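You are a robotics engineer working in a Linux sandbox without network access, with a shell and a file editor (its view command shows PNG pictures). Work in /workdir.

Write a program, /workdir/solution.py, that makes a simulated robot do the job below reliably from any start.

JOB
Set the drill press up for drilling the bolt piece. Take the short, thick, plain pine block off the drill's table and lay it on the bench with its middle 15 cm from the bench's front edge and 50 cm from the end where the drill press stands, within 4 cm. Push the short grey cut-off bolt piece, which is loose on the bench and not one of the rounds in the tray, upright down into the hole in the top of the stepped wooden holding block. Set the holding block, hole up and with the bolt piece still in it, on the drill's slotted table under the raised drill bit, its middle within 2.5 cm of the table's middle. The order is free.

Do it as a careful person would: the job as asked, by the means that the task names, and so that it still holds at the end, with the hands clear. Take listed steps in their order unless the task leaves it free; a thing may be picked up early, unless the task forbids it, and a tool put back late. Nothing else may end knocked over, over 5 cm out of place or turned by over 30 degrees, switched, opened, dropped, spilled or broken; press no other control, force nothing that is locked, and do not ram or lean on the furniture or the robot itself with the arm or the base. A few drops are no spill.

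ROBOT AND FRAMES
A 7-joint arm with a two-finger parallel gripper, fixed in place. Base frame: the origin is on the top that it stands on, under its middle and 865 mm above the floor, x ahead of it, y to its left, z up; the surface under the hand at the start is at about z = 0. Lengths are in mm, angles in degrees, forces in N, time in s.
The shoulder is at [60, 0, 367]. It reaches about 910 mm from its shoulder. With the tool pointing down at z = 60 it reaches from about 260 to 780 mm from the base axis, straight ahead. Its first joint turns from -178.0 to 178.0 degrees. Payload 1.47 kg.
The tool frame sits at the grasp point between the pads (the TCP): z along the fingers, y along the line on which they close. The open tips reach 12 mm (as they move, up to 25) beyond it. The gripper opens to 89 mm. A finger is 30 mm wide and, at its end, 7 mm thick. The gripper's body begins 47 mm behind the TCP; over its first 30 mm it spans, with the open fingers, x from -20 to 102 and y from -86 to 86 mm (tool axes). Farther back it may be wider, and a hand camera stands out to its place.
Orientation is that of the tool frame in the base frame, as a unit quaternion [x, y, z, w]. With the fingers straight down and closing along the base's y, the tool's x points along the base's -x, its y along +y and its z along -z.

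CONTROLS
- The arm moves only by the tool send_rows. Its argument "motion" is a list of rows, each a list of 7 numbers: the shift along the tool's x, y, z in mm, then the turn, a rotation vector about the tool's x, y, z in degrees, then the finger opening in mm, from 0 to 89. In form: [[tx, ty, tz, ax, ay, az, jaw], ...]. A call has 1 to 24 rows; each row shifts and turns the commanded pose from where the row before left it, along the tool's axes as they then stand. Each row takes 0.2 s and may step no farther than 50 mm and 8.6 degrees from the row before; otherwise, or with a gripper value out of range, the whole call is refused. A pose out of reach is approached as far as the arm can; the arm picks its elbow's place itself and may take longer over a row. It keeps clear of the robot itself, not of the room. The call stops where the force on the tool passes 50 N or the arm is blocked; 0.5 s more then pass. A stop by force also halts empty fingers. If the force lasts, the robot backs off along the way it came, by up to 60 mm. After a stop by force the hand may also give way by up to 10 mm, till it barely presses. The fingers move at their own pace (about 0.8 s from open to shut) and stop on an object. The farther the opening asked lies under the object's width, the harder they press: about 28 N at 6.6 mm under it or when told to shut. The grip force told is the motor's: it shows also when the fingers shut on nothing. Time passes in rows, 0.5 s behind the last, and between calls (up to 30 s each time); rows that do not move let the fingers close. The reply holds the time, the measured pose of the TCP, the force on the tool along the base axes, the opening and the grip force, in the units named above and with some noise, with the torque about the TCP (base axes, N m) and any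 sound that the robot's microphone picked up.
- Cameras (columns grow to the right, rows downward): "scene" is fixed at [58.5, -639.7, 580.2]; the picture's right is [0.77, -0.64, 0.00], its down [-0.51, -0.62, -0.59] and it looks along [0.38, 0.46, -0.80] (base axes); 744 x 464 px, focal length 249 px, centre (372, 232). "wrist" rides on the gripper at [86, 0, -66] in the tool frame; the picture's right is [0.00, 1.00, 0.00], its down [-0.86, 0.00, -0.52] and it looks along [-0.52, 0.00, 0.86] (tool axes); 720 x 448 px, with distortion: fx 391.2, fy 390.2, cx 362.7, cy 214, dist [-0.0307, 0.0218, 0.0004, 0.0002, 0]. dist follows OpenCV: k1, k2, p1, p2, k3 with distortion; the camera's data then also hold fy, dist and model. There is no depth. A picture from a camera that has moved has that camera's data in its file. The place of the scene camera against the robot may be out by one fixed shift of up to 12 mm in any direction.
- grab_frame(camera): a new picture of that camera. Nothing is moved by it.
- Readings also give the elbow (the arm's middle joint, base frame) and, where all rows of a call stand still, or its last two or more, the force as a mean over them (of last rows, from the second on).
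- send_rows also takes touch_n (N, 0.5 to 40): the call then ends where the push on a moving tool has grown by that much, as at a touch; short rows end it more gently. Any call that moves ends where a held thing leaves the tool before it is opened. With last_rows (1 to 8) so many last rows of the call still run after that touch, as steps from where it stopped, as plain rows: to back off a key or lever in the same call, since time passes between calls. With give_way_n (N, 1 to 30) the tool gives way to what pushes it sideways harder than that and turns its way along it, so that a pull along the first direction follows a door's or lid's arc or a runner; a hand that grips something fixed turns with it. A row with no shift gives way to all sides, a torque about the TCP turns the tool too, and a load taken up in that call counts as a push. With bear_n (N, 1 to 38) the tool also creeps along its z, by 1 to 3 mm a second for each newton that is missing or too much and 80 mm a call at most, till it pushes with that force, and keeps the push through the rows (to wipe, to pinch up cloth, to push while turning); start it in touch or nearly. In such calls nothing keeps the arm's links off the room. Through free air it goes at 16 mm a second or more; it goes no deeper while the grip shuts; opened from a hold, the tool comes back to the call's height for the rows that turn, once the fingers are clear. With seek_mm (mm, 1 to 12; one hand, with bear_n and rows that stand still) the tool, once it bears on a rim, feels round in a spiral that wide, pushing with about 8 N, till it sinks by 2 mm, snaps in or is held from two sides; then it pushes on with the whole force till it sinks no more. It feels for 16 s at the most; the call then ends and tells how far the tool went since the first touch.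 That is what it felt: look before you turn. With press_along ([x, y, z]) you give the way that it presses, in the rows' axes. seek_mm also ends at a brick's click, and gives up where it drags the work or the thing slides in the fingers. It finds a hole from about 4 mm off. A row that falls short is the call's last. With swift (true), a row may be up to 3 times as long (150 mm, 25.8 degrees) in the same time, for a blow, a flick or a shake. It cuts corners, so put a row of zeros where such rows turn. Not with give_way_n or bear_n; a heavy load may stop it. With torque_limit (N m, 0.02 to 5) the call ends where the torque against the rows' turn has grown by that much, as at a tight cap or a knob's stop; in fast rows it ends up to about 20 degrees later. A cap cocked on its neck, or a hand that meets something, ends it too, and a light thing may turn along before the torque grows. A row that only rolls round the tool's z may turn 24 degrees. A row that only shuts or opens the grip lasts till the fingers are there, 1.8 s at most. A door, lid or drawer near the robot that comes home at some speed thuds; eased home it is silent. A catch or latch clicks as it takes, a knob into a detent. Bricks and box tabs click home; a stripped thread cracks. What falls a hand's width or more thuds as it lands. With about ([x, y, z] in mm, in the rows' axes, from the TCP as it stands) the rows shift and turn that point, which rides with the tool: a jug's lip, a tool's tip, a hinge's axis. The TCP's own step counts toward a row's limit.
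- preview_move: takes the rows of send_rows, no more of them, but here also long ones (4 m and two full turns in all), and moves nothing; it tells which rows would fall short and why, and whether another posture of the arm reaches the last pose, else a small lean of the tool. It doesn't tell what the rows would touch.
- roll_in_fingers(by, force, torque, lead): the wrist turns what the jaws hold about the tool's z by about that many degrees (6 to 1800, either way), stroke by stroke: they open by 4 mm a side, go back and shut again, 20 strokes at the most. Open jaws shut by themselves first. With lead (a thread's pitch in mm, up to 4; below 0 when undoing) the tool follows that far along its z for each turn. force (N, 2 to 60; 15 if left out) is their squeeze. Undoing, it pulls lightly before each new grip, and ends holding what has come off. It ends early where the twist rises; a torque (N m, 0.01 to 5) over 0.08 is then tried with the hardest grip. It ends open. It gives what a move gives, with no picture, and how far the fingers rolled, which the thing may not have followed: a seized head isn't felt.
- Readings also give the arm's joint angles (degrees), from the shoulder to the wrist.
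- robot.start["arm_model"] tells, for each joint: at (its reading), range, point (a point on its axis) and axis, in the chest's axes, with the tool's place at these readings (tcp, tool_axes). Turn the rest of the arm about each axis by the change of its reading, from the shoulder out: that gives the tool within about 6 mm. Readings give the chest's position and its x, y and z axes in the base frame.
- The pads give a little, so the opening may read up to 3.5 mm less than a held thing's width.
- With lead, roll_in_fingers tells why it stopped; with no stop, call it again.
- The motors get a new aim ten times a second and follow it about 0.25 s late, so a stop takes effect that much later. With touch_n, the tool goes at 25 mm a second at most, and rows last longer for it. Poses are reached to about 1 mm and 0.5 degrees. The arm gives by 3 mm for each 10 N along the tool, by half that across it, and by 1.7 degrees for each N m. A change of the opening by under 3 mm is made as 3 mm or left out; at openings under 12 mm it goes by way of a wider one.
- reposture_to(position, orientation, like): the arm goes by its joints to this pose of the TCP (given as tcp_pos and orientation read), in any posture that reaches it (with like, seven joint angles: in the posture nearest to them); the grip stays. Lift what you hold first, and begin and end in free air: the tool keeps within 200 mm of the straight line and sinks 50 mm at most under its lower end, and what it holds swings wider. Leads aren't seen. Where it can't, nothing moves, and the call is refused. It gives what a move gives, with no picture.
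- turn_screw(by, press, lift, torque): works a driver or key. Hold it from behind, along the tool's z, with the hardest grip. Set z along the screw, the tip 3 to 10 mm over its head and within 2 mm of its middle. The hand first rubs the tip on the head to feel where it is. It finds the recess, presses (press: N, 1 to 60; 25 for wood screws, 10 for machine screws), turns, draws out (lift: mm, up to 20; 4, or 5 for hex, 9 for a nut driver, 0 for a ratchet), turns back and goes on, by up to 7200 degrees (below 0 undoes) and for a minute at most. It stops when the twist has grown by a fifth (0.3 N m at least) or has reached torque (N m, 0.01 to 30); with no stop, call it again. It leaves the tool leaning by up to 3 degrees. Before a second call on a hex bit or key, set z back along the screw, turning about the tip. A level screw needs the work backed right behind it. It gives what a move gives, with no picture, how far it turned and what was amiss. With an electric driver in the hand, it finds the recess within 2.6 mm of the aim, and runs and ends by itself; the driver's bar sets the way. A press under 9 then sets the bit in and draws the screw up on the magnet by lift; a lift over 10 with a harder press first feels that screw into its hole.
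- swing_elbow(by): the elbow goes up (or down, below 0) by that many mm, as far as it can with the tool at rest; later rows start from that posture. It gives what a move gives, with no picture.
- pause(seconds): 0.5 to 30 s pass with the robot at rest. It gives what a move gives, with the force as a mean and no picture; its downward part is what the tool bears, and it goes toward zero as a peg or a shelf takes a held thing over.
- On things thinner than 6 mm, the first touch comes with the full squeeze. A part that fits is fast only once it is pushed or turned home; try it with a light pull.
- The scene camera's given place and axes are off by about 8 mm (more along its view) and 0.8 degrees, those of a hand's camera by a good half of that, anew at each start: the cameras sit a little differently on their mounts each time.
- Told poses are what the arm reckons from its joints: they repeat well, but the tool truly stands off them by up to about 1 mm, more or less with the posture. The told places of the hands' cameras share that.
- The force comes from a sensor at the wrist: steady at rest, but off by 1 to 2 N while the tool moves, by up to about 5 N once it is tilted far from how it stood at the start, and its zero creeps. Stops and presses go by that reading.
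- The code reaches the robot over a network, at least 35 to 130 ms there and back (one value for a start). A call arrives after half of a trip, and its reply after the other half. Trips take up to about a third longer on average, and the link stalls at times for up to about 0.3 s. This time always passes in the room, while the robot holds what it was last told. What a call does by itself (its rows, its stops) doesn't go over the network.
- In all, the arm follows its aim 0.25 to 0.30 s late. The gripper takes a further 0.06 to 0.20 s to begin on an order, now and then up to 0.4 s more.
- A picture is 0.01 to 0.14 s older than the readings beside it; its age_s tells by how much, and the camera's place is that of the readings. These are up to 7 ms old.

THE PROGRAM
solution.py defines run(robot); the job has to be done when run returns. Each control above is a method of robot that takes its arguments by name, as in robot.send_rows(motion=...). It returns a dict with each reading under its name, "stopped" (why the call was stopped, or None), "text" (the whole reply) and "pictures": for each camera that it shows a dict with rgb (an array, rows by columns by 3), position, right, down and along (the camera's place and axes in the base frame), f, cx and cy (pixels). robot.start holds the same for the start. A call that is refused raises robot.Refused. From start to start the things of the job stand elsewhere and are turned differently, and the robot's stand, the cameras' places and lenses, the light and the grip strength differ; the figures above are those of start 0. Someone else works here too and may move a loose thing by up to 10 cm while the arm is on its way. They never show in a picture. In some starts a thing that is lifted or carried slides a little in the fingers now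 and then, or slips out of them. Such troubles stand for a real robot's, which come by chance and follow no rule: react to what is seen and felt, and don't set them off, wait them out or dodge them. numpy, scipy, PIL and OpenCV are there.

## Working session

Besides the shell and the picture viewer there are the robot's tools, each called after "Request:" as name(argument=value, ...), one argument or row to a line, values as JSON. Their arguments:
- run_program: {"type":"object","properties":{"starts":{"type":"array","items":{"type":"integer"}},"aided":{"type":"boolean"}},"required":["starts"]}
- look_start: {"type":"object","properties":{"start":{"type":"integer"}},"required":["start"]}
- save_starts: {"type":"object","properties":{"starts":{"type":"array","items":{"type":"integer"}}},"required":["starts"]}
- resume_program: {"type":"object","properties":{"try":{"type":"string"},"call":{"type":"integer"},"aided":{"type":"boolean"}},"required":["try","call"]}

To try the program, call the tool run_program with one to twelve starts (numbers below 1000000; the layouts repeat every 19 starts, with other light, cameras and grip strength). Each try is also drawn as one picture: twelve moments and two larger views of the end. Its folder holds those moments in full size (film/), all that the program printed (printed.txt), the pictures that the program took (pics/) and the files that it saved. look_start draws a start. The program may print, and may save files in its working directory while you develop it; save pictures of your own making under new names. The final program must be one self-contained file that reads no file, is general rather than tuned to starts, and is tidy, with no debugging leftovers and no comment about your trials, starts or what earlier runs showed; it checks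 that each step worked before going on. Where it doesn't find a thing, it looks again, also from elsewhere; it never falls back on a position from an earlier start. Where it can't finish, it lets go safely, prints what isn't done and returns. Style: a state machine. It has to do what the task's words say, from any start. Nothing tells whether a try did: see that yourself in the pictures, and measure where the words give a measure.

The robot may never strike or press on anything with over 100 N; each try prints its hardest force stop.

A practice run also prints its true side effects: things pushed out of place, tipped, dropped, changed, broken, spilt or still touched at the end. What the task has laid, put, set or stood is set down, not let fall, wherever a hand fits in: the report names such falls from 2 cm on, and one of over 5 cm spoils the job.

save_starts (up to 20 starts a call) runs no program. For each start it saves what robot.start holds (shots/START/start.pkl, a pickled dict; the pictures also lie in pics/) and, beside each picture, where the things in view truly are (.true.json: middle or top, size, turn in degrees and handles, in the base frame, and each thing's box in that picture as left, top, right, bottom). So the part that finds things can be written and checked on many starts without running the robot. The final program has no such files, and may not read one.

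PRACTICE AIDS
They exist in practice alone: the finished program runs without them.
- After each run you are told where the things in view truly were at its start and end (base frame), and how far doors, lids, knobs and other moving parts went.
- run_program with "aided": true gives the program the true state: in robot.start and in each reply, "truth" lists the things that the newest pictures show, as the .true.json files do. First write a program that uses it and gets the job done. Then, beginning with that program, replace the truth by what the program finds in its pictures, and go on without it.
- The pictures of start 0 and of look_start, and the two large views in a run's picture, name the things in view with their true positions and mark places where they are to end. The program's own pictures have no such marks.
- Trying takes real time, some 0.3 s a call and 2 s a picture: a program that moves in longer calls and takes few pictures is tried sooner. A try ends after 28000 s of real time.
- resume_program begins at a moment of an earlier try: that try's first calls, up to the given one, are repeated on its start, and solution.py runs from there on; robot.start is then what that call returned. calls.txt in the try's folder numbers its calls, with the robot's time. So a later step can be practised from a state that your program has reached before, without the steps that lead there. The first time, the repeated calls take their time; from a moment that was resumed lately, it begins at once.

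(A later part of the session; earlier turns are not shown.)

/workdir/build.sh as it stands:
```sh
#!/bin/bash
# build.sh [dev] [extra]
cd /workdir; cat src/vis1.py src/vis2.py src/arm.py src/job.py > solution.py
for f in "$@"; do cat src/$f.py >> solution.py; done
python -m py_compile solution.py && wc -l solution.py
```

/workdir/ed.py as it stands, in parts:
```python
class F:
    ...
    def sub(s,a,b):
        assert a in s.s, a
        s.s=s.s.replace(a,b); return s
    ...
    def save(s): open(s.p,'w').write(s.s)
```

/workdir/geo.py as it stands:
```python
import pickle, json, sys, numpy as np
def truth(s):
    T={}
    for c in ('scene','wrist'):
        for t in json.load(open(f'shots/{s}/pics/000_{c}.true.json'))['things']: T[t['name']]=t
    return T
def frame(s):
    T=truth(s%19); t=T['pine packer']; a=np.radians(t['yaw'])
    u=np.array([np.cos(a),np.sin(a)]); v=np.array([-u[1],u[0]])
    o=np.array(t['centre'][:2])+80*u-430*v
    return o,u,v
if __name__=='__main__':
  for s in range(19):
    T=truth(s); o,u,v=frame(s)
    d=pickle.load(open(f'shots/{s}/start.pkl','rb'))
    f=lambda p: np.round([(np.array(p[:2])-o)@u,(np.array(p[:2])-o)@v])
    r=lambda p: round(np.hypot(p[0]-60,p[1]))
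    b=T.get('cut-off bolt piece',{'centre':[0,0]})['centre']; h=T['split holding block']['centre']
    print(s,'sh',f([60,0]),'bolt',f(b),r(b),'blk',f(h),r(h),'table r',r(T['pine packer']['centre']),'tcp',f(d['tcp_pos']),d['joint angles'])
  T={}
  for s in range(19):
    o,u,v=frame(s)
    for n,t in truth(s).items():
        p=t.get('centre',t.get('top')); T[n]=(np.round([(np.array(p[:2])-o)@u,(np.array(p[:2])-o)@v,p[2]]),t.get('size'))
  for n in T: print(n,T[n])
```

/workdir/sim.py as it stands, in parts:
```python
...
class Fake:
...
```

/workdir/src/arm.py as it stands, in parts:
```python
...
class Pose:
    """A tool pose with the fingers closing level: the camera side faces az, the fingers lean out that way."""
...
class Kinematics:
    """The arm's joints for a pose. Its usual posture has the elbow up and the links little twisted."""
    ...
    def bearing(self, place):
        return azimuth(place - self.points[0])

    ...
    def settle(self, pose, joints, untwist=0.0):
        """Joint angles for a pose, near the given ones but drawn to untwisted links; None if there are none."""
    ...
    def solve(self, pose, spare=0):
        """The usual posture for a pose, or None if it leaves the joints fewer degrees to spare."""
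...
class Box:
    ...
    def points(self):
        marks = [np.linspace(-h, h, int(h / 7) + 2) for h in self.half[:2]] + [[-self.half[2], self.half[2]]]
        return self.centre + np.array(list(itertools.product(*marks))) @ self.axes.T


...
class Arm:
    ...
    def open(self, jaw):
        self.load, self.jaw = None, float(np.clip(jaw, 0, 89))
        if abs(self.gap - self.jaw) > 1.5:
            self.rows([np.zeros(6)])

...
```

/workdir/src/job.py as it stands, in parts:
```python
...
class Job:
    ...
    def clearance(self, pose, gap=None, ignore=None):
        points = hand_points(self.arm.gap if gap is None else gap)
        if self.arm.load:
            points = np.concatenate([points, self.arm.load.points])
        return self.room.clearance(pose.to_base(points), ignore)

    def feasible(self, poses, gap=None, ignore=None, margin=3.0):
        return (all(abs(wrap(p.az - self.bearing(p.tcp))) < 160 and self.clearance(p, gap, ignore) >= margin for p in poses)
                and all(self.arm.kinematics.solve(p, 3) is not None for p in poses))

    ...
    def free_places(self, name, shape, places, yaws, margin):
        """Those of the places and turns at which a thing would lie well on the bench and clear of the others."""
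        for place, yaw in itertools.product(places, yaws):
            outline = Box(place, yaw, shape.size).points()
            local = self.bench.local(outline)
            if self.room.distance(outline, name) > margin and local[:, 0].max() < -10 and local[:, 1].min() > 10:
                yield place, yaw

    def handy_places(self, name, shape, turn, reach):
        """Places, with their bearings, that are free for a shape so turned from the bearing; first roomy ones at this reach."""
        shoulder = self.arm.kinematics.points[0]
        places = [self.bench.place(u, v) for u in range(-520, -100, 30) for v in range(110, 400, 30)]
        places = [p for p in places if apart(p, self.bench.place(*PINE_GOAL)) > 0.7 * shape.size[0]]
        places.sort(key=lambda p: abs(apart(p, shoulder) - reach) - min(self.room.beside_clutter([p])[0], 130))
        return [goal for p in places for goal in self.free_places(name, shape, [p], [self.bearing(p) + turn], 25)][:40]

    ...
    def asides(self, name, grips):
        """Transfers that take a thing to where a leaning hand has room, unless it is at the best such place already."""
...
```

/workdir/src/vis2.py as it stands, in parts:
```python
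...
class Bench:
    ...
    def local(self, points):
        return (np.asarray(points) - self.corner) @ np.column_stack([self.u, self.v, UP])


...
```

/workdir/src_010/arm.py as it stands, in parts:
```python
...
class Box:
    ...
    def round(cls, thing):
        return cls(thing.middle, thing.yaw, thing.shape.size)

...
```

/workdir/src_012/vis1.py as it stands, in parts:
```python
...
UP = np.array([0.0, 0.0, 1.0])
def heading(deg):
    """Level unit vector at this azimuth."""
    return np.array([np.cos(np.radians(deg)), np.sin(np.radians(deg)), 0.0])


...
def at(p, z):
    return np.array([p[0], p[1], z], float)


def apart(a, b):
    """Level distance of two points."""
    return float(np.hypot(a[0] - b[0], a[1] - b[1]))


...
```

```bash
cd /workdir && cat fuzz.py dbg.py sim.py; cat src/vis2.py
```

```text
from sim import *
import sim
kind=sys.argv[1]; rng=np.random.default_rng(int(sys.argv[2])); ok=0; N=int(sys.argv[3])
def free(p,r): 
    i,j=int((p[1]+100)/2),int((p[0]+900)/2); return not CL[max(i-r//2,64):i+r//2+1,j-r//2:j+r//2+1].any()
for i in range(N):
    n=int(rng.integers(19)); T=layout(n); d=lambda:rng.uniform(30,100)*heading(rng.uniform(0,360))
    while True:
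        if kind=='lying': k,sh,p,y=THE_BOLT,BOLT_LYING,T[THE_BOLT][1]+rng.uniform()*(T[THE_BLOCK][1]-T[THE_BOLT][1])+.6*d(),rng.uniform(-180,180)
        if kind=='bolt': k,sh,p,y=THE_BOLT,BOLT,T[THE_BOLT][1]+d(),0
        if kind=='block': k,sh,p,y=THE_BLOCK,BLOCK,T[THE_BLOCK][1]+d(),rng.uniform(-30,30)
        if kind=='pine': k,sh,p,y=THE_PINE,PINE,T[THE_PINE][1]+d(),rng.uniform(-25,25)
        if kind=='fallen': k,sh,p,y=THE_PINE,[PINE,PINE_ON_EDGE,PINE_ON_END][rng.integers(3)],np.array([rng.uniform(-520,-190),rng.uniform(100,450),0]),rng.uniform(-90,90)
        if kind=='side': k,sh,p,y=THE_BLOCK,BLOCK_ON_SIDE,np.array([rng.uniform(-260,-110),rng.uniform(150,320),0]),rng.uniform(-30,30)+180*rng.integers(2)
        pts=Box(p,y,sh.size).points()
        if kind=='pine':
            if np.abs(pts[:,:2]-(-80,450)).max()<85: break
        elif all(free(q,6) for q in pts) and pts[:,1].min()>5 and all(Box(t[1],t[2],t[0].size).distance(pts).min()>4 for kk,t in T.items() if kk!=k): break
    T[k]=(sh,p,y); ok+=trial(n,T,f'{kind} {sh.size} {p} y{y:.0f}')
print(kind,ok,'of',N)
from sim import *
n=int(sys.argv[1]); T=layout(n); k=eval(sys.argv[2]); T[k]=(eval(sys.argv[3]),np.array(eval(sys.argv[4]),float),float(sys.argv[5]))
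o=Sim.pick_up
def pu(s):
    t=s.transfer; global J; J=s
    if s.visits['pick_up']<6: sys.stdout.write(f'{t.name} w{t.width} yaw{s.T[t.name].yaw:.0f} skew{t.skew} {s.bench.local(t.grip.tcp)} {t.grip.az:.0f} {t.grip.lean} -> {t.goal and (s.bench.local(t.goal.tcp),round(t.goal.az),t.goal.lean)}\n')
    return o(s)
pu.__name__='pick_up'; Sim.pick_up=pu
trial(n,T); t=J.T[k]; print(t.shape.size,J.bench.local(t.middle),t.yaw,J.bearing(t.middle))
"""kinematic test bed: perfect perception, checks planning only"""
import pickle,sys,time
exec(''.join(open(f'/workdir/src/{n}.py').read() for n in('vis1','vis2','arm','job')))
from geo import frame,truth
np.set_printoptions(precision=0,suppress=True,linewidth=200)
CL=np.load('clutter.npy')
class Fake:
    class Refused(Exception): pass
    def __init__(s,n):
        s.start=pickle.load(open(f'shots/{n}/start.pkl','rb')); s.p=np.array(s.start['tcp_pos']); s.R=Rotation.from_quat(s.start['orientation']); s.q=np.array(s.start['joint angles']); s.gap=89; s.n=0; s.stray=0; s.crept=0
    def rep(s,stop=None):
        s.n+=1; return dict(tcp_pos=s.p.copy(),orientation=s.R.as_quat(),finger_gap=s.gap,grasp_force=25,stopped=stop,force=[0,0,0],**{'joint angles':s.q})
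    def pause(s,seconds): return s.rep()
    def reposture_to(s,position,orientation,like):
        A=s.job.arm; P,Q,_,_=A.kinematics.forward((s.q+like)/2); R=Rotation.from_quat(orientation)
        pts=hand_points(s.gap)
        if A.load: pts=np.r_[pts,A.load.points]; s.stray=max(s.stray,np.degrees(np.linalg.norm(Q[2]-(R.as_matrix()[2]+s.R.as_matrix()[2])/2)))
        if s.job.room:
            c=s.job.room.clearance(P+pts@Q.T)
            if c<7: print('   TIGHT swing',round(c),s.job.bench.local(P))
        s.p,s.R,s.q=np.array(position),R,np.array(like)
        if VERB: print('    swing',s.job.bench.local(s.p),s.q)
        return s.rep()
    def send_rows(s,motion,about=(0,0,0),bear_n=0,**k):
        p0=s.p.copy()
        for r in motion:
            a=s.p+s.R.apply(np.add(about,r[:3])); s.R=s.R*Rotation.from_rotvec(r[3:6],degrees=True); s.p=a-s.R.apply(about)
            s.gap=r[6] if r[6]>0 or not s.job.transfer or s.job.cur=='press_bolt' else s.job.transfer.width
        q=s.job.arm.kinematics.solve(Pose(s.p,azimuth(s.R.as_matrix()[:,1])+90,np.degrees(np.arctan2(s.R.as_matrix()[2,0],-s.R.as_matrix()[2,2]))))
        if q is not None: s.q=q
        s.crept=max(s.crept,np.linalg.norm(s.p-p0) if k.get('touch_n')==12 else 0)
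        if VERB: print('    rows',s.job.bench.local(s.p),q,k)
        return s.rep()
def find_hole(view,colours,near,reach): return near
class Sim(Job):
    cur=None
    def setup(self,n,things):
        o,u,v=frame(n); self.bench=b=Bench(at(o,0),azimuth(u)); self.table=b.place(-80,450,135); self.arm.robot.job=self
        self.T={k:Sighting(sh,b.place(*p),b.yaw+y) for k,(sh,p,y) in things.items()}; self.arm.look=lambda:1
    def survey(self):
        b=self.bench; t=b.place(-400,180); p=self.arm.aimed_at(t,self.bearing(t),15,380); self.arm.swing(p,self.arm.kinematics.solve(p))
        self.room=R=Room(b,self.table,self.arm.kinematics.points[0]); l=b.local(np.dstack([R.grid.xy,0*R.spare]))
        m=CL[np.clip((l[...,1]+100)/2,0,449).astype(int),np.clip((l[...,0]+900)/2,0,499).astype(int)]&(l[...,1]>25)
        R.spare=cv2.distanceTransform(np.uint8(~m),cv2.DIST_L2,5)*2
        for k in (THE_BOLT,THE_BLOCK): self.note(k,self.T[k])
        return self.next_search()
    def see(self,k):
        t=self.T[k]
        if on_table(t.middle): self.views_of_table()
        elif self.view_of(t.middle,330) is None: print('   no view',k)
        return self.note(k,t)
    def locate_block(self): return self.see(THE_BLOCK),1
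    def locate_pine(self): return self.see(THE_PINE)
    def locate_bolt(self):
        t=self.see(THE_BOLT); p=t.middle+15*UP
        if not (self.view_of(p,190) and self.view_of(p,190,[l for l in ASLANT if abs(l-self.arm.pose.lean)>20])): raise Setback('no close view')
        return t
    def sight_again(self,n): return 0*UP
    def bolt_in_hole(self,*a): return self.visits["press_bolt"]>0
    def lower(self,d,force=8):
        a=self.arm; z=a.pose.to_base(a.load.points)[:,2].min(); a.glide(a.pose.moved(((135 if z>130 else 0)-z)*UP))
    def release(self):
        a=self.arm; t=self.transfer; old=self.T[t.name]; m=a.pose.to_base(a.load.middle); sh=old.shape; yaw=old.yaw+a.pose.az-t.grip.az
        if abs(a.pose.lean-t.grip.lean)>45: sh={BOLT_LYING:BOLT,BLOCK_ON_SIDE:BLOCK}.get(sh,PINE)
        self.T[t.name]=Sighting(sh,at(m,135 if m[2]>100 else 0),yaw); super().release()
    def press_bolt(self):
        self.cur='press_bolt'; r=super().press_bolt(); self.cur=None; return r
def layout(n):
    T=truth(n); o,u,v=frame(n); b=Bench(at(o,0),azimuth(u)); f=lambda k:b.local(T[k]['centre'])*[1,1,0]
    return {THE_BOLT:(BOLT,f('cut-off bolt piece') if n!=1 else np.array([-300,330,0.]),0),THE_BLOCK:(BLOCK,f('split holding block'),0),THE_PINE:(PINE,np.array([-80,430,135.]),0)}
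VERB=False
def trial(n,things,label=''):
    global print
    import builtins; msgs=[]; print=(lambda *a:msgs.append(' '.join(map(str,a)))) if not VERB else builtins.print
    t=time.time(); r=Fake(n); j=Sim(r); j.setup(n,things); j.run(); print=builtins.print
    ok=len(j.done)==3
    if not ok or msgs or not label: print(n,label,'OK' if ok else 'FAIL','calls',r.n,'picks',j.visits['pick_up'],'tilt %.0f crept %.0f'%(r.stray,r.crept),'%.1fs'%(time.time()-t),sorted(set(msgs)),flush=True)
    return ok
if __name__=='__main__':
    VERB=len(sys.argv)==2
    for n in (map(int,sys.argv[1:]) if sys.argv[1:] else range(19)): trial(n,layout(n))


def ramp(values, zero, one):
    return np.clip((values - zero) / (one - zero), 0.0, 1.0)


class Colours:
    """Tells materials apart by how they differ from the bench top, whatever the light and colour cast."""

    def __init__(self, views):
        warmth = np.concatenate([blur(v.warmth, 3)[v.unhidden(7)] for v in views])
        light = np.concatenate([v.light[v.unhidden(7)] for v in views])
        bench = np.abs(warmth - np.percentile(warmth, 90)) < 0.08
        self.warmth, self.light = float(np.median(warmth[bench])), float(np.median(light[bench]))

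    def paleness(self, view):
        return self.warmth - view.warmth

    def steel(self, view, on_block):
        return ramp(self.paleness(view), *((0.42, 0.56) if on_block else (0.06, 0.24)))

    def deal(self, view):
        """The holding block's wood."""
        pale = self.paleness(view)
        return ramp(pale, 0.12, 0.28) * ramp(pale, 0.6, 0.48)

    def pine(self, view):
        pale = self.paleness(view)
        return ramp(pale, 0.06, 0.16) * ramp(pale, 0.42, 0.32) * ramp(view.light - self.light, -0.7, -0.3)

    def bright(self, view):
        """Either wood, as against the drill's dark table."""
        pale = self.paleness(view)
        return ramp(view.light - self.light, -0.45, 0.1) * ramp(pale, 0.04, 0.14) * ramp(pale, 0.55, 0.45)


class Bench:
    """The bench's frame: from its front corner at the drill's end, u runs out over that end and v to the back."""

    def __init__(self, corner, yaw):
        self.corner, self.yaw = corner, yaw
        self.u, self.v = heading(yaw), heading(yaw + 90)

    def place(self, u, v, z=0.0):
        return self.corner + u * self.u + v * self.v + z * UP

    def local(self, points):
        return (np.asarray(points) - self.corner) @ np.column_stack([self.u, self.v, UP])


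def find_bench(views, colours):
    """The square corner that best parts the bench top from the floor, or None if none is in view."""
    grid = Grid((0, 0), 1200, 4.0)
    top, floor = np.zeros((2, grid.size, grid.size), bool)
    for view in views:
        seen, pale = view.unhidden(7), blur(colours.paleness(view), 1.5)
        wood, stone = grid.draw(view, 0.0, seen & (pale < 0.15), seen & (pale > 0.58))
        top, floor = top | (wood > 0.5), floor | (stone > 0.5)
    top &= ~floor
    points = grid.xy[top | floor]

    def best_corner(yaw, step, floor_cost):
        worth = np.where(top, 1.0, -floor_cost)[top | floor]
        axes = np.column_stack([-heading(yaw), heading(yaw + 90)])
        size = int(3600 / step)
        cells = ((1800 - points @ axes[:2]) / step).astype(int)
        total = np.bincount(cells @ (size, 1), worth, size * size).reshape(size, size).cumsum(0).cumsum(1)
        cell = np.array(np.unravel_index(total.argmax(), total.shape))
        return total.max(), yaw, axes @ (1800 - (cell + 1) * step)

    _, yaw, _ = max(best_corner(a, 12.0, 0.3) for a in range(-180, 180, 3))
    _, yaw, corner = max(best_corner(yaw + a, 3.0, 0.6) for a in np.arange(-3, 3.1, 0.25))
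    bench = Bench(corner, yaw)

    def share(mask, places):
        cells = np.clip(np.round(grid.cell([bench.place(*p) for p in places])).astype(int), 0, grid.size - 1)
        return mask[cells[:, 1], cells[:, 0]].mean()

    along = np.arange(20, 300, 10)
    sides = [share(top, [(-15, s) for s in along]), share(floor, [(20, s) for s in along]),
             share(top, [(-s, 15) for s in along]), share(floor, [(-s, -20) for s in along])]
    return bench if min(sides) > 0.5 else None


class Shape:
    """A thing's outline from above: level faces (x from, x to, y from, y to, height) in a row along its x.

    For a thing that has tipped over, tops are the bearings from its x of the sides that may go on top.
    """

    def __init__(self, *faces, tops=()):
        self.faces, self.tops = faces, tops
        self.size = np.max(faces, axis=0)[[1, 3, 4]] * (2, 2, 1)
        self.period = 360 if len(tops) == 1 else 180
        rim = []
        for x0, x1, y0, y1, z in faces:
            rim += [(x, y, z, 0, side) for y, side in ((y0, -1), (y1, 1)) for x in np.linspace(x0 + 5, x1 - 5, 18 // len(faces))]
        for (_, _, y0, y1, z), side in ((faces[0], -1), (faces[-1], 1)):
            rim += [(side * self.size[0] / 2, y, z, side, 0) for y in np.linspace(y0 + 5, y1 - 5, int((y1 - y0) / 4) + 1)]
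        rim = np.array(rim, float)
        self.rim, self.heights, self.normals = rim[:, 0] + 1j * rim[:, 1], rim[:, 2], rim[:, 3] + 1j * rim[:, 4]

    def width(self, turn):
        """The width of its middle between the fingers of a hand that faces this bearing from its x."""
        x0, x1, y0, y1, _ = self.faces[len(self.faces) // 2]
        return x1 - x0 if turn % 180 else y1 - y0


class Sighting:
    """A thing of some shape as found: the middle of its underside, its turn, and how well it fitted."""

    def __init__(self, shape, middle, yaw, score=1.0):
        self.shape, self.middle, self.yaw, self.score = shape, np.asarray(middle, float), float(yaw), float(score)


def sample(view, image, xy, z):
    """Values of an image at points whose level places are given as complex numbers."""
    px = view.pixel(np.stack(np.broadcast_arrays(xy.real, xy.imag, z), -1)).astype(np.float32)
    return np.concatenate([cv2.remap(image, px[i:i + 30000], None, cv2.INTER_LINEAR) for i in range(0, len(px), 30000)])


def outline_contrast(view, image, shape, floor, poses, offset):
    """For each pose (x, y, yaw), how much more evidence lies just inside the outline than just outside."""
    turn = np.exp(1j * np.radians(poses[:, 2:]))
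    rim, normals = poses[:, :1] + 1j * poses[:, 1:2] + turn * shape.rim, turn * shape.normals
    facing = ((complex(*view.eye[:2]) - rim) * normals.conj()).real > 0
    inner = sample(view, image, rim - offset * normals, floor + shape.heights)
    outer = sample(view, image, rim + offset * normals, floor + np.where(facing, 0.0, shape.heights))
    seen = inner[..., 1] * outer[..., 1]
    return ((inner[..., 0] - outer[..., 0]) * seen).mean(1) / np.maximum(seen.mean(1), 0.6)


def fit_shape(views, evidence, shape, near, reach, yaw=None):
    """The best pose of a shape that stands at the height of near and within reach of it, and roughly at yaw if given."""
    yaws = np.arange(0, shape.period, 10) - 90 if yaw is None else yaw + np.arange(-50, 51, 10)
    images = [np.dstack([evidence(view), view.unhidden()]).astype(np.float32) for view in views]
    places = Grid(near, reach, 7.0).xy.reshape(-1, 2)
    spread = places[:, :1] + 1j * places[:, 1:] + 0.3 * shape.size[1] * np.array([1, 1j, -1, -1j])
    tops = sample(views[0], blur(images[0][..., 0], 3), spread, near[2] + shape.size[2]).mean(1)
    places = places[tops >= min(0.3, tops.max())]
    poses = np.array([(x, y, turn) for x, y in places for turn in yaws], float)
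    nudges = np.array(list(itertools.product(range(-2, 3), repeat=3)), float)
    for offset, keep, step in ((7.0, 12, 2.0), (4.0, 3, 1.0), (2.5, 1, 0.4), (2.5, 1, 0.0)):
        score = np.mean([outline_contrast(view, image, shape, near[2], poses, share * offset)
                         for view, image in zip(views, images) for share in (1, 0.4)], axis=0)
        poses = (poses[np.argsort(-score)[:keep], None] + step * nudges).reshape(-1, 3)
    return Sighting(shape, at(poses[0], near[2]), poses[0, 2], score.max())


TABLE_HEIGHT = 135.0
TABLE_HALF = (81, 83)
TABLE_SLOT_EDGES = (-57, -44, 53, 65)
BLOCK_HEIGHT = 46.5
BOLT_WIDTH, BOLT_LENGTH = 9.7, 26.6
BOLT_CAP = 23.0            # height of the middle of a standing bolt piece's grey top
SEATED_HEIGHT = 49.6       # of the bolt piece's top when it is home in the holding block
BLOCK = Shape((-86.5, -31, -24, 24, 19), (-31, 31, -23.5, 23.5, BLOCK_HEIGHT), (31, 86.5, -24, 24, 19))
BLOCK_ON_SIDE = Shape((-86.5, -31, -23, -4, 48), (-31, 31, -23, 23, 48), (31, 86.5, -23, -4, 48), tops=(90,))
PINE = Shape((-37.5, 37.5, -22.5, 22.5, 32))
PINE_ON_EDGE = Shape((-37.5, 37.5, -16, 16, 45), tops=(90, 270))
PINE_ON_END = Shape((-22.5, 22.5, -16, 16, 75), tops=(90, 270))
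BOLT = Shape((-5, 5, -5, 5, BOLT_LENGTH))
BOLT_LYING = Shape((-BOLT_LENGTH / 2, BOLT_LENGTH / 2, -5, 5, BOLT_WIDTH), tops=(0,))


def find_table(views, bench):
    """The middle of the drill's table, by its outline and slots; also how well these fitted."""
    step = 1.5
    us, vs = np.arange(-330, 130, step), np.arange(50, 850, step)
    plane = bench.place(us[None, :, None], vs[:, None, None], TABLE_HEIGHT)
    edges, count = np.zeros((2,) + plane.shape[:2], np.float32), np.zeros(plane.shape[:2], np.float32)
    for view in views:
        px = view.pixel(plane).astype(np.float32)
        light, seen = (cv2.remap(np.float32(i), px, None, cv2.INTER_LINEAR) for i in (view.light, view.unhidden(5)))
        seen = shrink(seen > 0.99, 12)
        slopes = cv2.blur(np.gradient(light, axis=1), (1, 21)), cv2.blur(np.gradient(light, axis=0), (21, 1))
        edges += np.minimum(np.abs(slopes) / 0.08, 1.0) * seen
        count += seen
    half_u, half_v = (int(round(h / step)) for h in TABLE_HALF)
    lines = np.zeros((2, 2 * half_v + 1, 2 * half_u + 1), np.float32)
    lines[0, :, [0, -1]] = lines[1, [0, -1]] = 1
    lines[0, 12:-12, [half_u + int(round(u / step)) for u in TABLE_SLOT_EDGES]] = 1
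    edges /= np.maximum(count, 1)
    score = sum(cv2.filter2D(blur(e, 0.8) - blur(e, 6), -1, k / k.sum()) for e, k in zip(edges, lines))
    row, col = np.unravel_index(score.argmax(), score.shape)
    return plane[row, col], float(score.max())


class Spot:
    """A small grey patch in a picture, with its size in mm and whether bare wood lies all round it."""

    def __init__(self, view, pixels, z, alone):
        self.view, self.pixels, self.alone = view, pixels, alone
        rays = view.ray(pixels)
        rays /= np.linalg.norm(rays, axis=1)[:, None]
        spread = np.linalg.eigvalsh(np.cov(rays.T))[1:].clip(0)
        self.width, self.length = 4 * np.sqrt(spread) * np.linalg.norm(self.place(z) - view.eye)

    def place(self, z):
        return self.view.point(self.pixels.mean(0), z)

    def as_lying_bolt(self, floor):
        """The bolt piece that this streak would be, turned to its threaded end, which shines less."""
        places = self.view.point(self.pixels, floor + BOLT_WIDTH - 2)
        middle = places.mean(0)
        axis = np.linalg.eigh(np.cov(places.T))[1][:, -1]
        middle = middle + np.percentile((places - middle) @ axis, (1, 99)).mean() * axis
        along, shine = (places - middle) @ axis, np.exp(self.view.light[self.pixels[:, 1], self.pixels[:, 0]])
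        duller = shine[along > 5].sum() < shine[along < -5].sum()
        return Sighting(BOLT_LYING, at(middle, floor), azimuth(axis if duller else -axis))


def grey_spots(view, colours, z=15.0, level=0.4):
    """All patches that have about the size and colour of the bolt piece, standing or lying."""
    pale, seen = colours.paleness(view), view.unhidden()
    seen[[0, -1]] = seen[:, [0, -1]] = False
    _, things, sizes, _ = cv2.connectedComponentsWithStats(np.uint8(grow((pale > 0.17) | ~seen, 1)))
    count, labels, stats, _ = cv2.connectedComponentsWithStats(np.uint8(grow(shrink((pale > level) & seen, 1), 1)))
    spots = []
    for label in range(1, count):
        left, top, width, height, area = stats[label]
        if not 12 < area < 8000:
            continue
        rows, cols = (np.argwhere(labels[top:top + height, left:left + width] == label) + (top, left)).T
        alone = sizes[things[rows[0], cols[0]], 4] < 2.2 * area + 70
        spot = Spot(view, np.column_stack([cols, rows]), z, alone)
        if 5 < spot.width < 12.5 and 6 < spot.length < 38 and np.percentile(pale[rows, cols], 80) > 0.56:
            spots.append(spot)
    return spots


def match_bolt(view, colours, bolt, reach):
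    """Where, within reach of an earlier sighting, the outline of the bolt piece's grey part shows best."""
    ring = np.array([heading(a) for a in range(0, 360, 30)])
    if bolt.shape is BOLT:
        points = np.concatenate([radius * ring + z * UP for radius, z in ((4.7, 18.3), (4.7, 25.4), (2, 27))])
    else:
        ring = 3.6 * ring[:, :2] @ [heading(bolt.yaw + 90), UP] + 6 * UP
        points = np.concatenate([ring + end * BOLT_LENGTH * heading(bolt.yaw) for end in (-0.5, 0.5)])
    evidence = colours.steel(view, bolt.middle[2] > 0)
    middle, points = bolt.middle + points.mean(0), points - points.mean(0)
    scale = view.focal[0] / np.linalg.norm(middle - view.eye)
    half = int(scale * (np.linalg.norm(points, axis=1).max() + 4))
    hull = cv2.convexHull(np.round(8 * (view.pixel(middle + points) - view.pixel(middle) + half)).astype(np.int32))
    body = cv2.fillConvexPoly(np.zeros((2 * half + 1,) * 2, np.uint8), hull, 1, shift=3) > 0
    seen = np.float32(view.unhidden(1))
    inner, outer = (cv2.filter2D(np.float32(evidence) * seen, -1, mask) / cv2.filter2D(seen, -1, mask).clip(0.6 * mask.sum())
                    for mask in np.float32([body, grow(body, 2 * scale) & ~body]))
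    grid = Grid(middle, reach, 0.2)
    score, = grid.draw(view, middle[2], inner - outer)
    shift = at(grid.xy[np.unravel_index(score.argmax(), score.shape)] - middle[:2], 0)
    return Sighting(bolt.shape, bolt.middle + shift, bolt.yaw, score.max())


def best_match(view, evidence, near, reach, *rings):
    """Where, at the height of near, the evidence best fits rings given as (inner radius, outer radius, weight)."""
    grid = Grid(near, reach + 7, 0.2)
    image, seen = grid.draw(view, near[2], evidence, view.unhidden(1))
    radius = np.hypot(*np.mgrid[-33:34, -33:34]) * grid.step
    masks = [((radius >= inner) & (radius < outer), weight) for inner, outer, weight in rings]
    score = cv2.filter2D(image * seen + 0.2 * (1 - seen), -1, sum(m * weight / m.sum() for m, weight in masks))
    score[np.linalg.norm(grid.xy - near[:2], axis=2) > reach] = -1
    return at(grid.xy[np.unravel_index(score.argmax(), score.shape)], near[2]), float(score.max())


def find_hole(view, colours, near, reach):
    """The mouth of the hole in the holding block's top, or None."""
    around = cv2.medianBlur(np.uint8(np.clip(view.light * 45, 0, 255)), 61) / 45
    place, score = best_match(view, ramp(view.light - around, 0.0, -0.6), near, reach, (3.4, 4.9, 1), (4.9, 6.4, -1))
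    _, wood = best_match(view, colours.deal(view), place, 0.5, (5.4, 6.6, 1))
    return place if score > 0.33 and wood > 0.6 else None


def find_bolt_top(view, colours, near, reach):
    """The bolt piece's grey top as it shows against the holding block, or None."""
    place, score = best_match(view, ramp(colours.paleness(view), 0.45, 0.62), near, reach, (0, 3, 1))
    return place if score > 0.6 else None
```

```bash
cd /workdir && python dbg.py 16 THE_BOLT BOLT_LYING "[-346,217,0]" 22; sed -n 283,296p src/job.py; cat src/vis1.py | sed -n 1,75p
```

```text
pine block w45.0 yaw0 skew0 [-105.  430.  165.] 0 57.0 -> (array([-500.,  175.,   30.]), 270, 57.0)
16  FAIL calls 90 picks 1 tilt 1 crept 50 21.5s ['find_bolt: there is no room for a grip']
[27. 10. 10.] [-346.  217.    0.] 22.0 1.6761791961547294
    def free_places(self, name, shape, places, yaws, margin):
        """Those of the places and turns at which a thing would lie well on the bench and clear of the others."""
        for place, yaw in itertools.product(places, yaws):
            outline = Box(place, yaw, shape.size).points()
            local = self.bench.local(outline)
            if self.room.distance(outline, name) > margin and local[:, 0].max() < -10 and local[:, 1].min() > 10:
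                yield place, yaw

    def handy_places(self, name, shape, turn, reach):
        """Places, with their bearings, that are free for a shape so turned from the bearing; first roomy ones at this reach."""
        shoulder = self.arm.kinematics.points[0]
        places = [self.bench.place(u, v) for u in range(-520, -100, 30) for v in range(110, 400, 30)]
        places = [p for p in places if apart(p, self.bench.place(*PINE_GOAL)) > 0.7 * shape.size[0]]
        places.sort(key=lambda p: abs(apart(p, shoulder) - reach) - min(self.room.beside_clutter([p])[0], 130))
import collections
import functools
import heapq
import itertools

import cv2
import numpy as np
from scipy.optimize import least_squares
from scipy.spatial.transform import Rotation

UP = np.array([0.0, 0.0, 1.0])


def heading(deg):
    """Level unit vector at this azimuth."""
    return np.array([np.cos(np.radians(deg)), np.sin(np.radians(deg)), 0.0])


def azimuth(v):
    return float(np.degrees(np.arctan2(v[1], v[0])))


def wrap(deg, period=360.0):
    return (deg + period / 2) % period - period / 2


def at(p, z):
    return np.array([p[0], p[1], z], float)


def apart(a, b):
    """Level distance of two points."""
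    return float(np.hypot(a[0] - b[0], a[1] - b[1]))


def blur(image, sigma):
    return cv2.GaussianBlur(np.asarray(image, np.float32), (0, 0), sigma)


def disc(radius):
    return cv2.getStructuringElement(cv2.MORPH_ELLIPSE, (2 * int(radius) + 1,) * 2)


def grow(mask, radius):
    return cv2.dilate(mask.astype(np.uint8), disc(radius)) > 0


def shrink(mask, radius):
    return cv2.erode(mask.astype(np.uint8), disc(radius)) > 0


def tip_reach(gap):
    """How far the finger tips stand beyond the TCP at this opening."""
    return 25.0 - 13.0 * (gap / 89.0) ** 2.3


class View:
    """A picture of the hand camera; mount corrects the camera's told place and axes."""

    def __init__(self, picture, tcp, tool, gap, mount):
        self.picture, self.tcp, self.tool, self.gap = picture, tcp, tool, gap
        self.focal = np.array([picture["f"], picture.get("fy", picture["f"])])
        self.centre = np.array([picture["cx"], picture["cy"]])
        self.dist = np.asarray(picture.get("dist", np.zeros(5)), float)
        self.remount(mount)
        logs = np.log(blur(picture["rgb"], 0.8) + 4)
        self.light = logs[..., 1]
        self.warmth = logs[..., 0] - logs[..., 2]

    def remount(self, mount):
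        told = np.column_stack([self.picture[k] for k in ("right", "down", "along")])
        self.axes = (Rotation.from_matrix(told) * Rotation.from_rotvec(mount[3:], degrees=True)).as_matrix()
        self.eye = np.asarray(self.picture["position"], float) + told @ mount[:3]

    def _distort(self, n):
```

```bash
cd /workdir && cat > dbg2.py <<'E'
exec(open('dbg.py').read())
name=k; self=J; thing=J.T[k]; J.room.things[k]=thing
turn=180-max(thing.shape.tops,default=0)
hp=J.handy_places(name,thing.shape,turn,580)
print(len(hp))
for p,b in hp: print(J.bench.local(p),round(apart(p,J.arm.kinematics.points[0])),J.feasible([Pose(p+14*UP,b,58,(0,0,25))],70,name),round(J.clearance(Pose(p+14*UP,b,58,(0,0,25)),70,name)),J.arm.kinematics.solve(Pose(p+14*UP,b,58,(0,0,25)),3))
grips = [(lean, back, 1.2 + abs(lean) / 4) for lean in (0, 15, -15, 30) for back in (-lean / 3, 10, -10)]
A=list(J.asides(name,grips)); print(len(A))
E
python dbg2.py 16 THE_BOLT BOLT_LYING "[-346,217,0]" 22
```

```text
pine block w45.0 yaw0 skew0 [-105.  430.  165.] 0 57.0 -> (array([-500.,  175.,   30.]), 270, 57.0)
16  FAIL calls 90 picks 1 tilt 1 crept 50 20.0s ['find_bolt: there is no room for a grip']
[27. 10. 10.] [-346.  217.    0.] 22.0 1.6761791961547294
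40
[-340.  170.    0.] 581 False -15 None
[-310.  170.    0.] 611 False -15 None
[-340.  200.    0.] 580 False -11 None
[-370.  170.    0.] 551 False -11 None
[-400.  140.    0.] 524 False -15 None
[-400.  110.    0.] 528 False -19 None
[-280.  170.    0.] 641 False -14 None
[-310.  200.    0.] 610 False 1 None
[-280.  200.    0.] 640 False 8 None
[-340.  230.    0.] 581 False 10 None
[-400.  170.    0.] 521 False -12 None
[-310.  230.    0.] 611 False 10 None
[-370.  200.    0.] 550 False -3 None
[-280.  230.    0.] 641 False 10 None
[-430.  140.    0.] 494 False -6 None
[-250.  200.    0.] 670 False 10 None
[-250.  230.    0.] 671 False 10 None
[-250.  170.    0.] 671 False -8 None
[-280.  260.    0.] 643 False 10 None
[-310.  260.    0.] 613 False 10 None
[-250.  260.    0.] 673 False 10 None
[-430.  170.    0.] 491 False -4 None
[-280.  290.    0.] 646 False -4 None
[-310.  290.    0.] 617 False 1 None
[-430.  110.    0.] 498 False -10 None
[-400.  200.    0.] 520 False 5 None
[-340.  380.    0.] 607 False -6 None
[-370.  230.    0.] 551 False 6 None
[-280.  320.    0.] 651 False -7 None
[-310.  320.    0.] 622 False -7 None
[-280.  350.    0.] 657 False -7 None
[-310.  350.    0.] 628 False -6 None
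[-310.  380.    0.] 636 False -15 None
[-220.  200.    0.] 700 False 10 None
[-220.  170.    0.] 701 False -8 None
[-220.  230.    0.] 701 False 10 None
[-400.  380.    0.] 550 False -19 None
[-250.  290.    0.] 676 False -4 None
[-430.  200.    0.] 490 False 10 None
[-280.  380.    0.] 665 False -15 None
0
```

```bash
cd /workdir && cat > dbg3.py <<'E'
from sim import *
for n in (16,0):
  r=Fake(n); K=Kinematics(r.start); sh=K.points[0]; print(sh,K.low,K.high)
  for lean in (50,54,58):
    for R in range(540,820,30):
        p=Pose(at(sh,14)+R*heading(0),0,lean,(0,0,25)); q=K.settle(p,np.array([0,50,0,120,0,0,0.]),0.01)
        print(lean,R,q,K.solve(p,3) is not None)
  break
E
python dbg3.py; diff src_012/arm.py src/arm.py
```

```text
[ 60.   0. 367.] [-172. -113. -172.    0. -172.  -92. -172.] [172. 115. 172. 169. 172. 175. 172.]
50 540 [  0.  57.  -0. 134.   0. -61.   0.] True
50 570 [  0.  58.  -0. 129.   0. -57.   0.] True
50 600 [  0.  58.  -0. 124.   0. -52.   0.] True
50 630 [  0.  60.  -0. 118.   0. -47.   0.] True
50 660 [  0.  62.  -0. 111.   0. -43.   0.] True
50 690 [  0.  64.  -0. 104.   0. -38.   0.] True
50 720 [  0.  66.  -0.  97.   0. -33.   0.] True
50 750 [  0.  70.  -0.  88.   0. -28.   0.] True
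50 780 [  0.  74.  -0.  79.   0. -23.   0.] True
50 810 [  0.  79.  -0.  67.   0. -16.   0.] True
54 540 [  0.  61.  -0. 133.   0. -68.   0.] True
54 570 [  0.  61.  -0. 128.   0. -63.   0.] True
54 600 [  0.  62.  -0. 122.   0. -58.   0.] True
54 630 [  0.  63.  -0. 117.   0. -53.   0.] True
54 660 [  0.  64.  -0. 110.   0. -49.   0.] True
54 690 [  0.  66.  -0. 104.   0. -44.   0.] True
54 720 [  0.  69.  -0.  96.   0. -39.   0.] True
54 750 [  0.  72.  -0.  88.   0. -34.   0.] True
54 780 [  0.  76.  -0.  78.   0. -28.   0.] True
54 810 [  0.  81.  -0.  67.   0. -22.   0.] True
58 540 [  0.  65.   0. 131.   0. -74.   0.] True
58 570 [  0.  65.   0. 126.   0. -69.   0.] True
58 600 [  0.  65.  -0. 121.   0. -64.   0.] True
58 630 [  0.  66.  -0. 115.   0. -59.   0.] True
58 660 [  0.  67.  -0. 109.   0. -54.   0.] True
58 690 [  0.  69.  -0. 102.   0. -50.   0.] True
58 720 [  0.  72.  -0.  95.   0. -45.   0.] True
58 750 [  0.  75.  -0.  87.   0. -39.   0.] True
58 780 [  0.  79.  -0.  77.   0. -34.   0.] True
58 810 [  0.  83.  -0.  66.   0. -27.   0.] True
85c85
<     half += itertools.product((-52, 38), (0, 18, 36), (-80, -100, -120))
---
>     half += itertools.product((-57, 38), (0, 20, 40), (-77, -100, -123))
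112,113c112,114
<     return [Box(thing.middle + (x0 + x1) / 2 * heading(thing.yaw), thing.yaw, (x1 - x0, 2 * half, height))
<             for x0, x1, half, height in thing.shape.faces]
---
>     x, y = heading(thing.yaw), heading(thing.yaw + 90)
>     return [Box(thing.middle + ((x0 + x1) * x + (y0 + y1) * y) / 2, thing.yaw, (x1 - x0, y1 - y0, height))
>             for x0, x1, y0, y1, height in thing.shape.faces]
```

```bash
cd /workdir && cat ed.py && python - <<'E'
from ed import F
f=F('job')
f.sub("return [goal for p in places for goal in self.free_places(name, shape, [p], [self.bearing(p) + turn], 25)][:40]",
      "return [(p, self.bearing(p)) for p in places if any(self.free_places(name, shape, [p], [self.bearing(p) + turn], 25))][:40]")
f.save()
E
(python fuzz.py lying 3 14 > o1.txt &  python fuzz.py side 1 14 > o2.txt; wait); cat o1.txt o2.txt
```

```text
class F:
    def __init__(s,n): s.p=f'/workdir/src/{n}.py'; s.s=open(s.p).read()
    def sub(s,a,b):
        assert a in s.s, a
        s.s=s.s.replace(a,b); return s
    def cut(s,a,b,new):
        i=s.s.index(a); j=s.s.index(b,i); s.s=s.s[:i]+new+s.s[j:]; return s
    def save(s): open(s.p,'w').write(s.s)
lying 14 of 14
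15 side [173.  46.  48.] [-142.  202.    0.] y-3 FAIL calls 64 picks 2 tilt 2 crept 50 15.5s ['find_bolt: there is no room for a grip']
16 side [173.  46.  48.] [-140.  183.    0.] y-25 FAIL calls 65 picks 2 tilt 4 crept 50 15.7s ['find_bolt: there is no room for a grip']
side 12 of 14
```

```bash
cd /workdir && ./build.sh dev && cat summ.py
```

```text
1416 solution.py
"""summ.py PREFIX: one line per run with the last true places and the setbacks"""
import sys,glob,re
for d in sorted(glob.glob(f'runs/{sys.argv[1]}*')):
    L=open(d+'/trace.txt').read().splitlines(); last={}
    for l in L:
        if ' PIC ' in l:
            for m in re.finditer(r'(pin|cut|spl) (\[.*?\] y\S+ t\S+)',l): last[m.group(1)]=re.sub(r' +',' ',m.group(2))
    print(d[5:],last,'refused',sum('REFUSED' in l for l in L),'minscore',min([re.search(r' s(-?\d\.\d+)',l).group(1) for l in L if ' note ' in l] or [0]))
    n=0
    for l in L:
        if l[:1].isdigit(): n=l.split()[0]
        if l.startswith('!!') and 'is set up' not in l or 'Error' in l: print('    ',n,l[:110])
```

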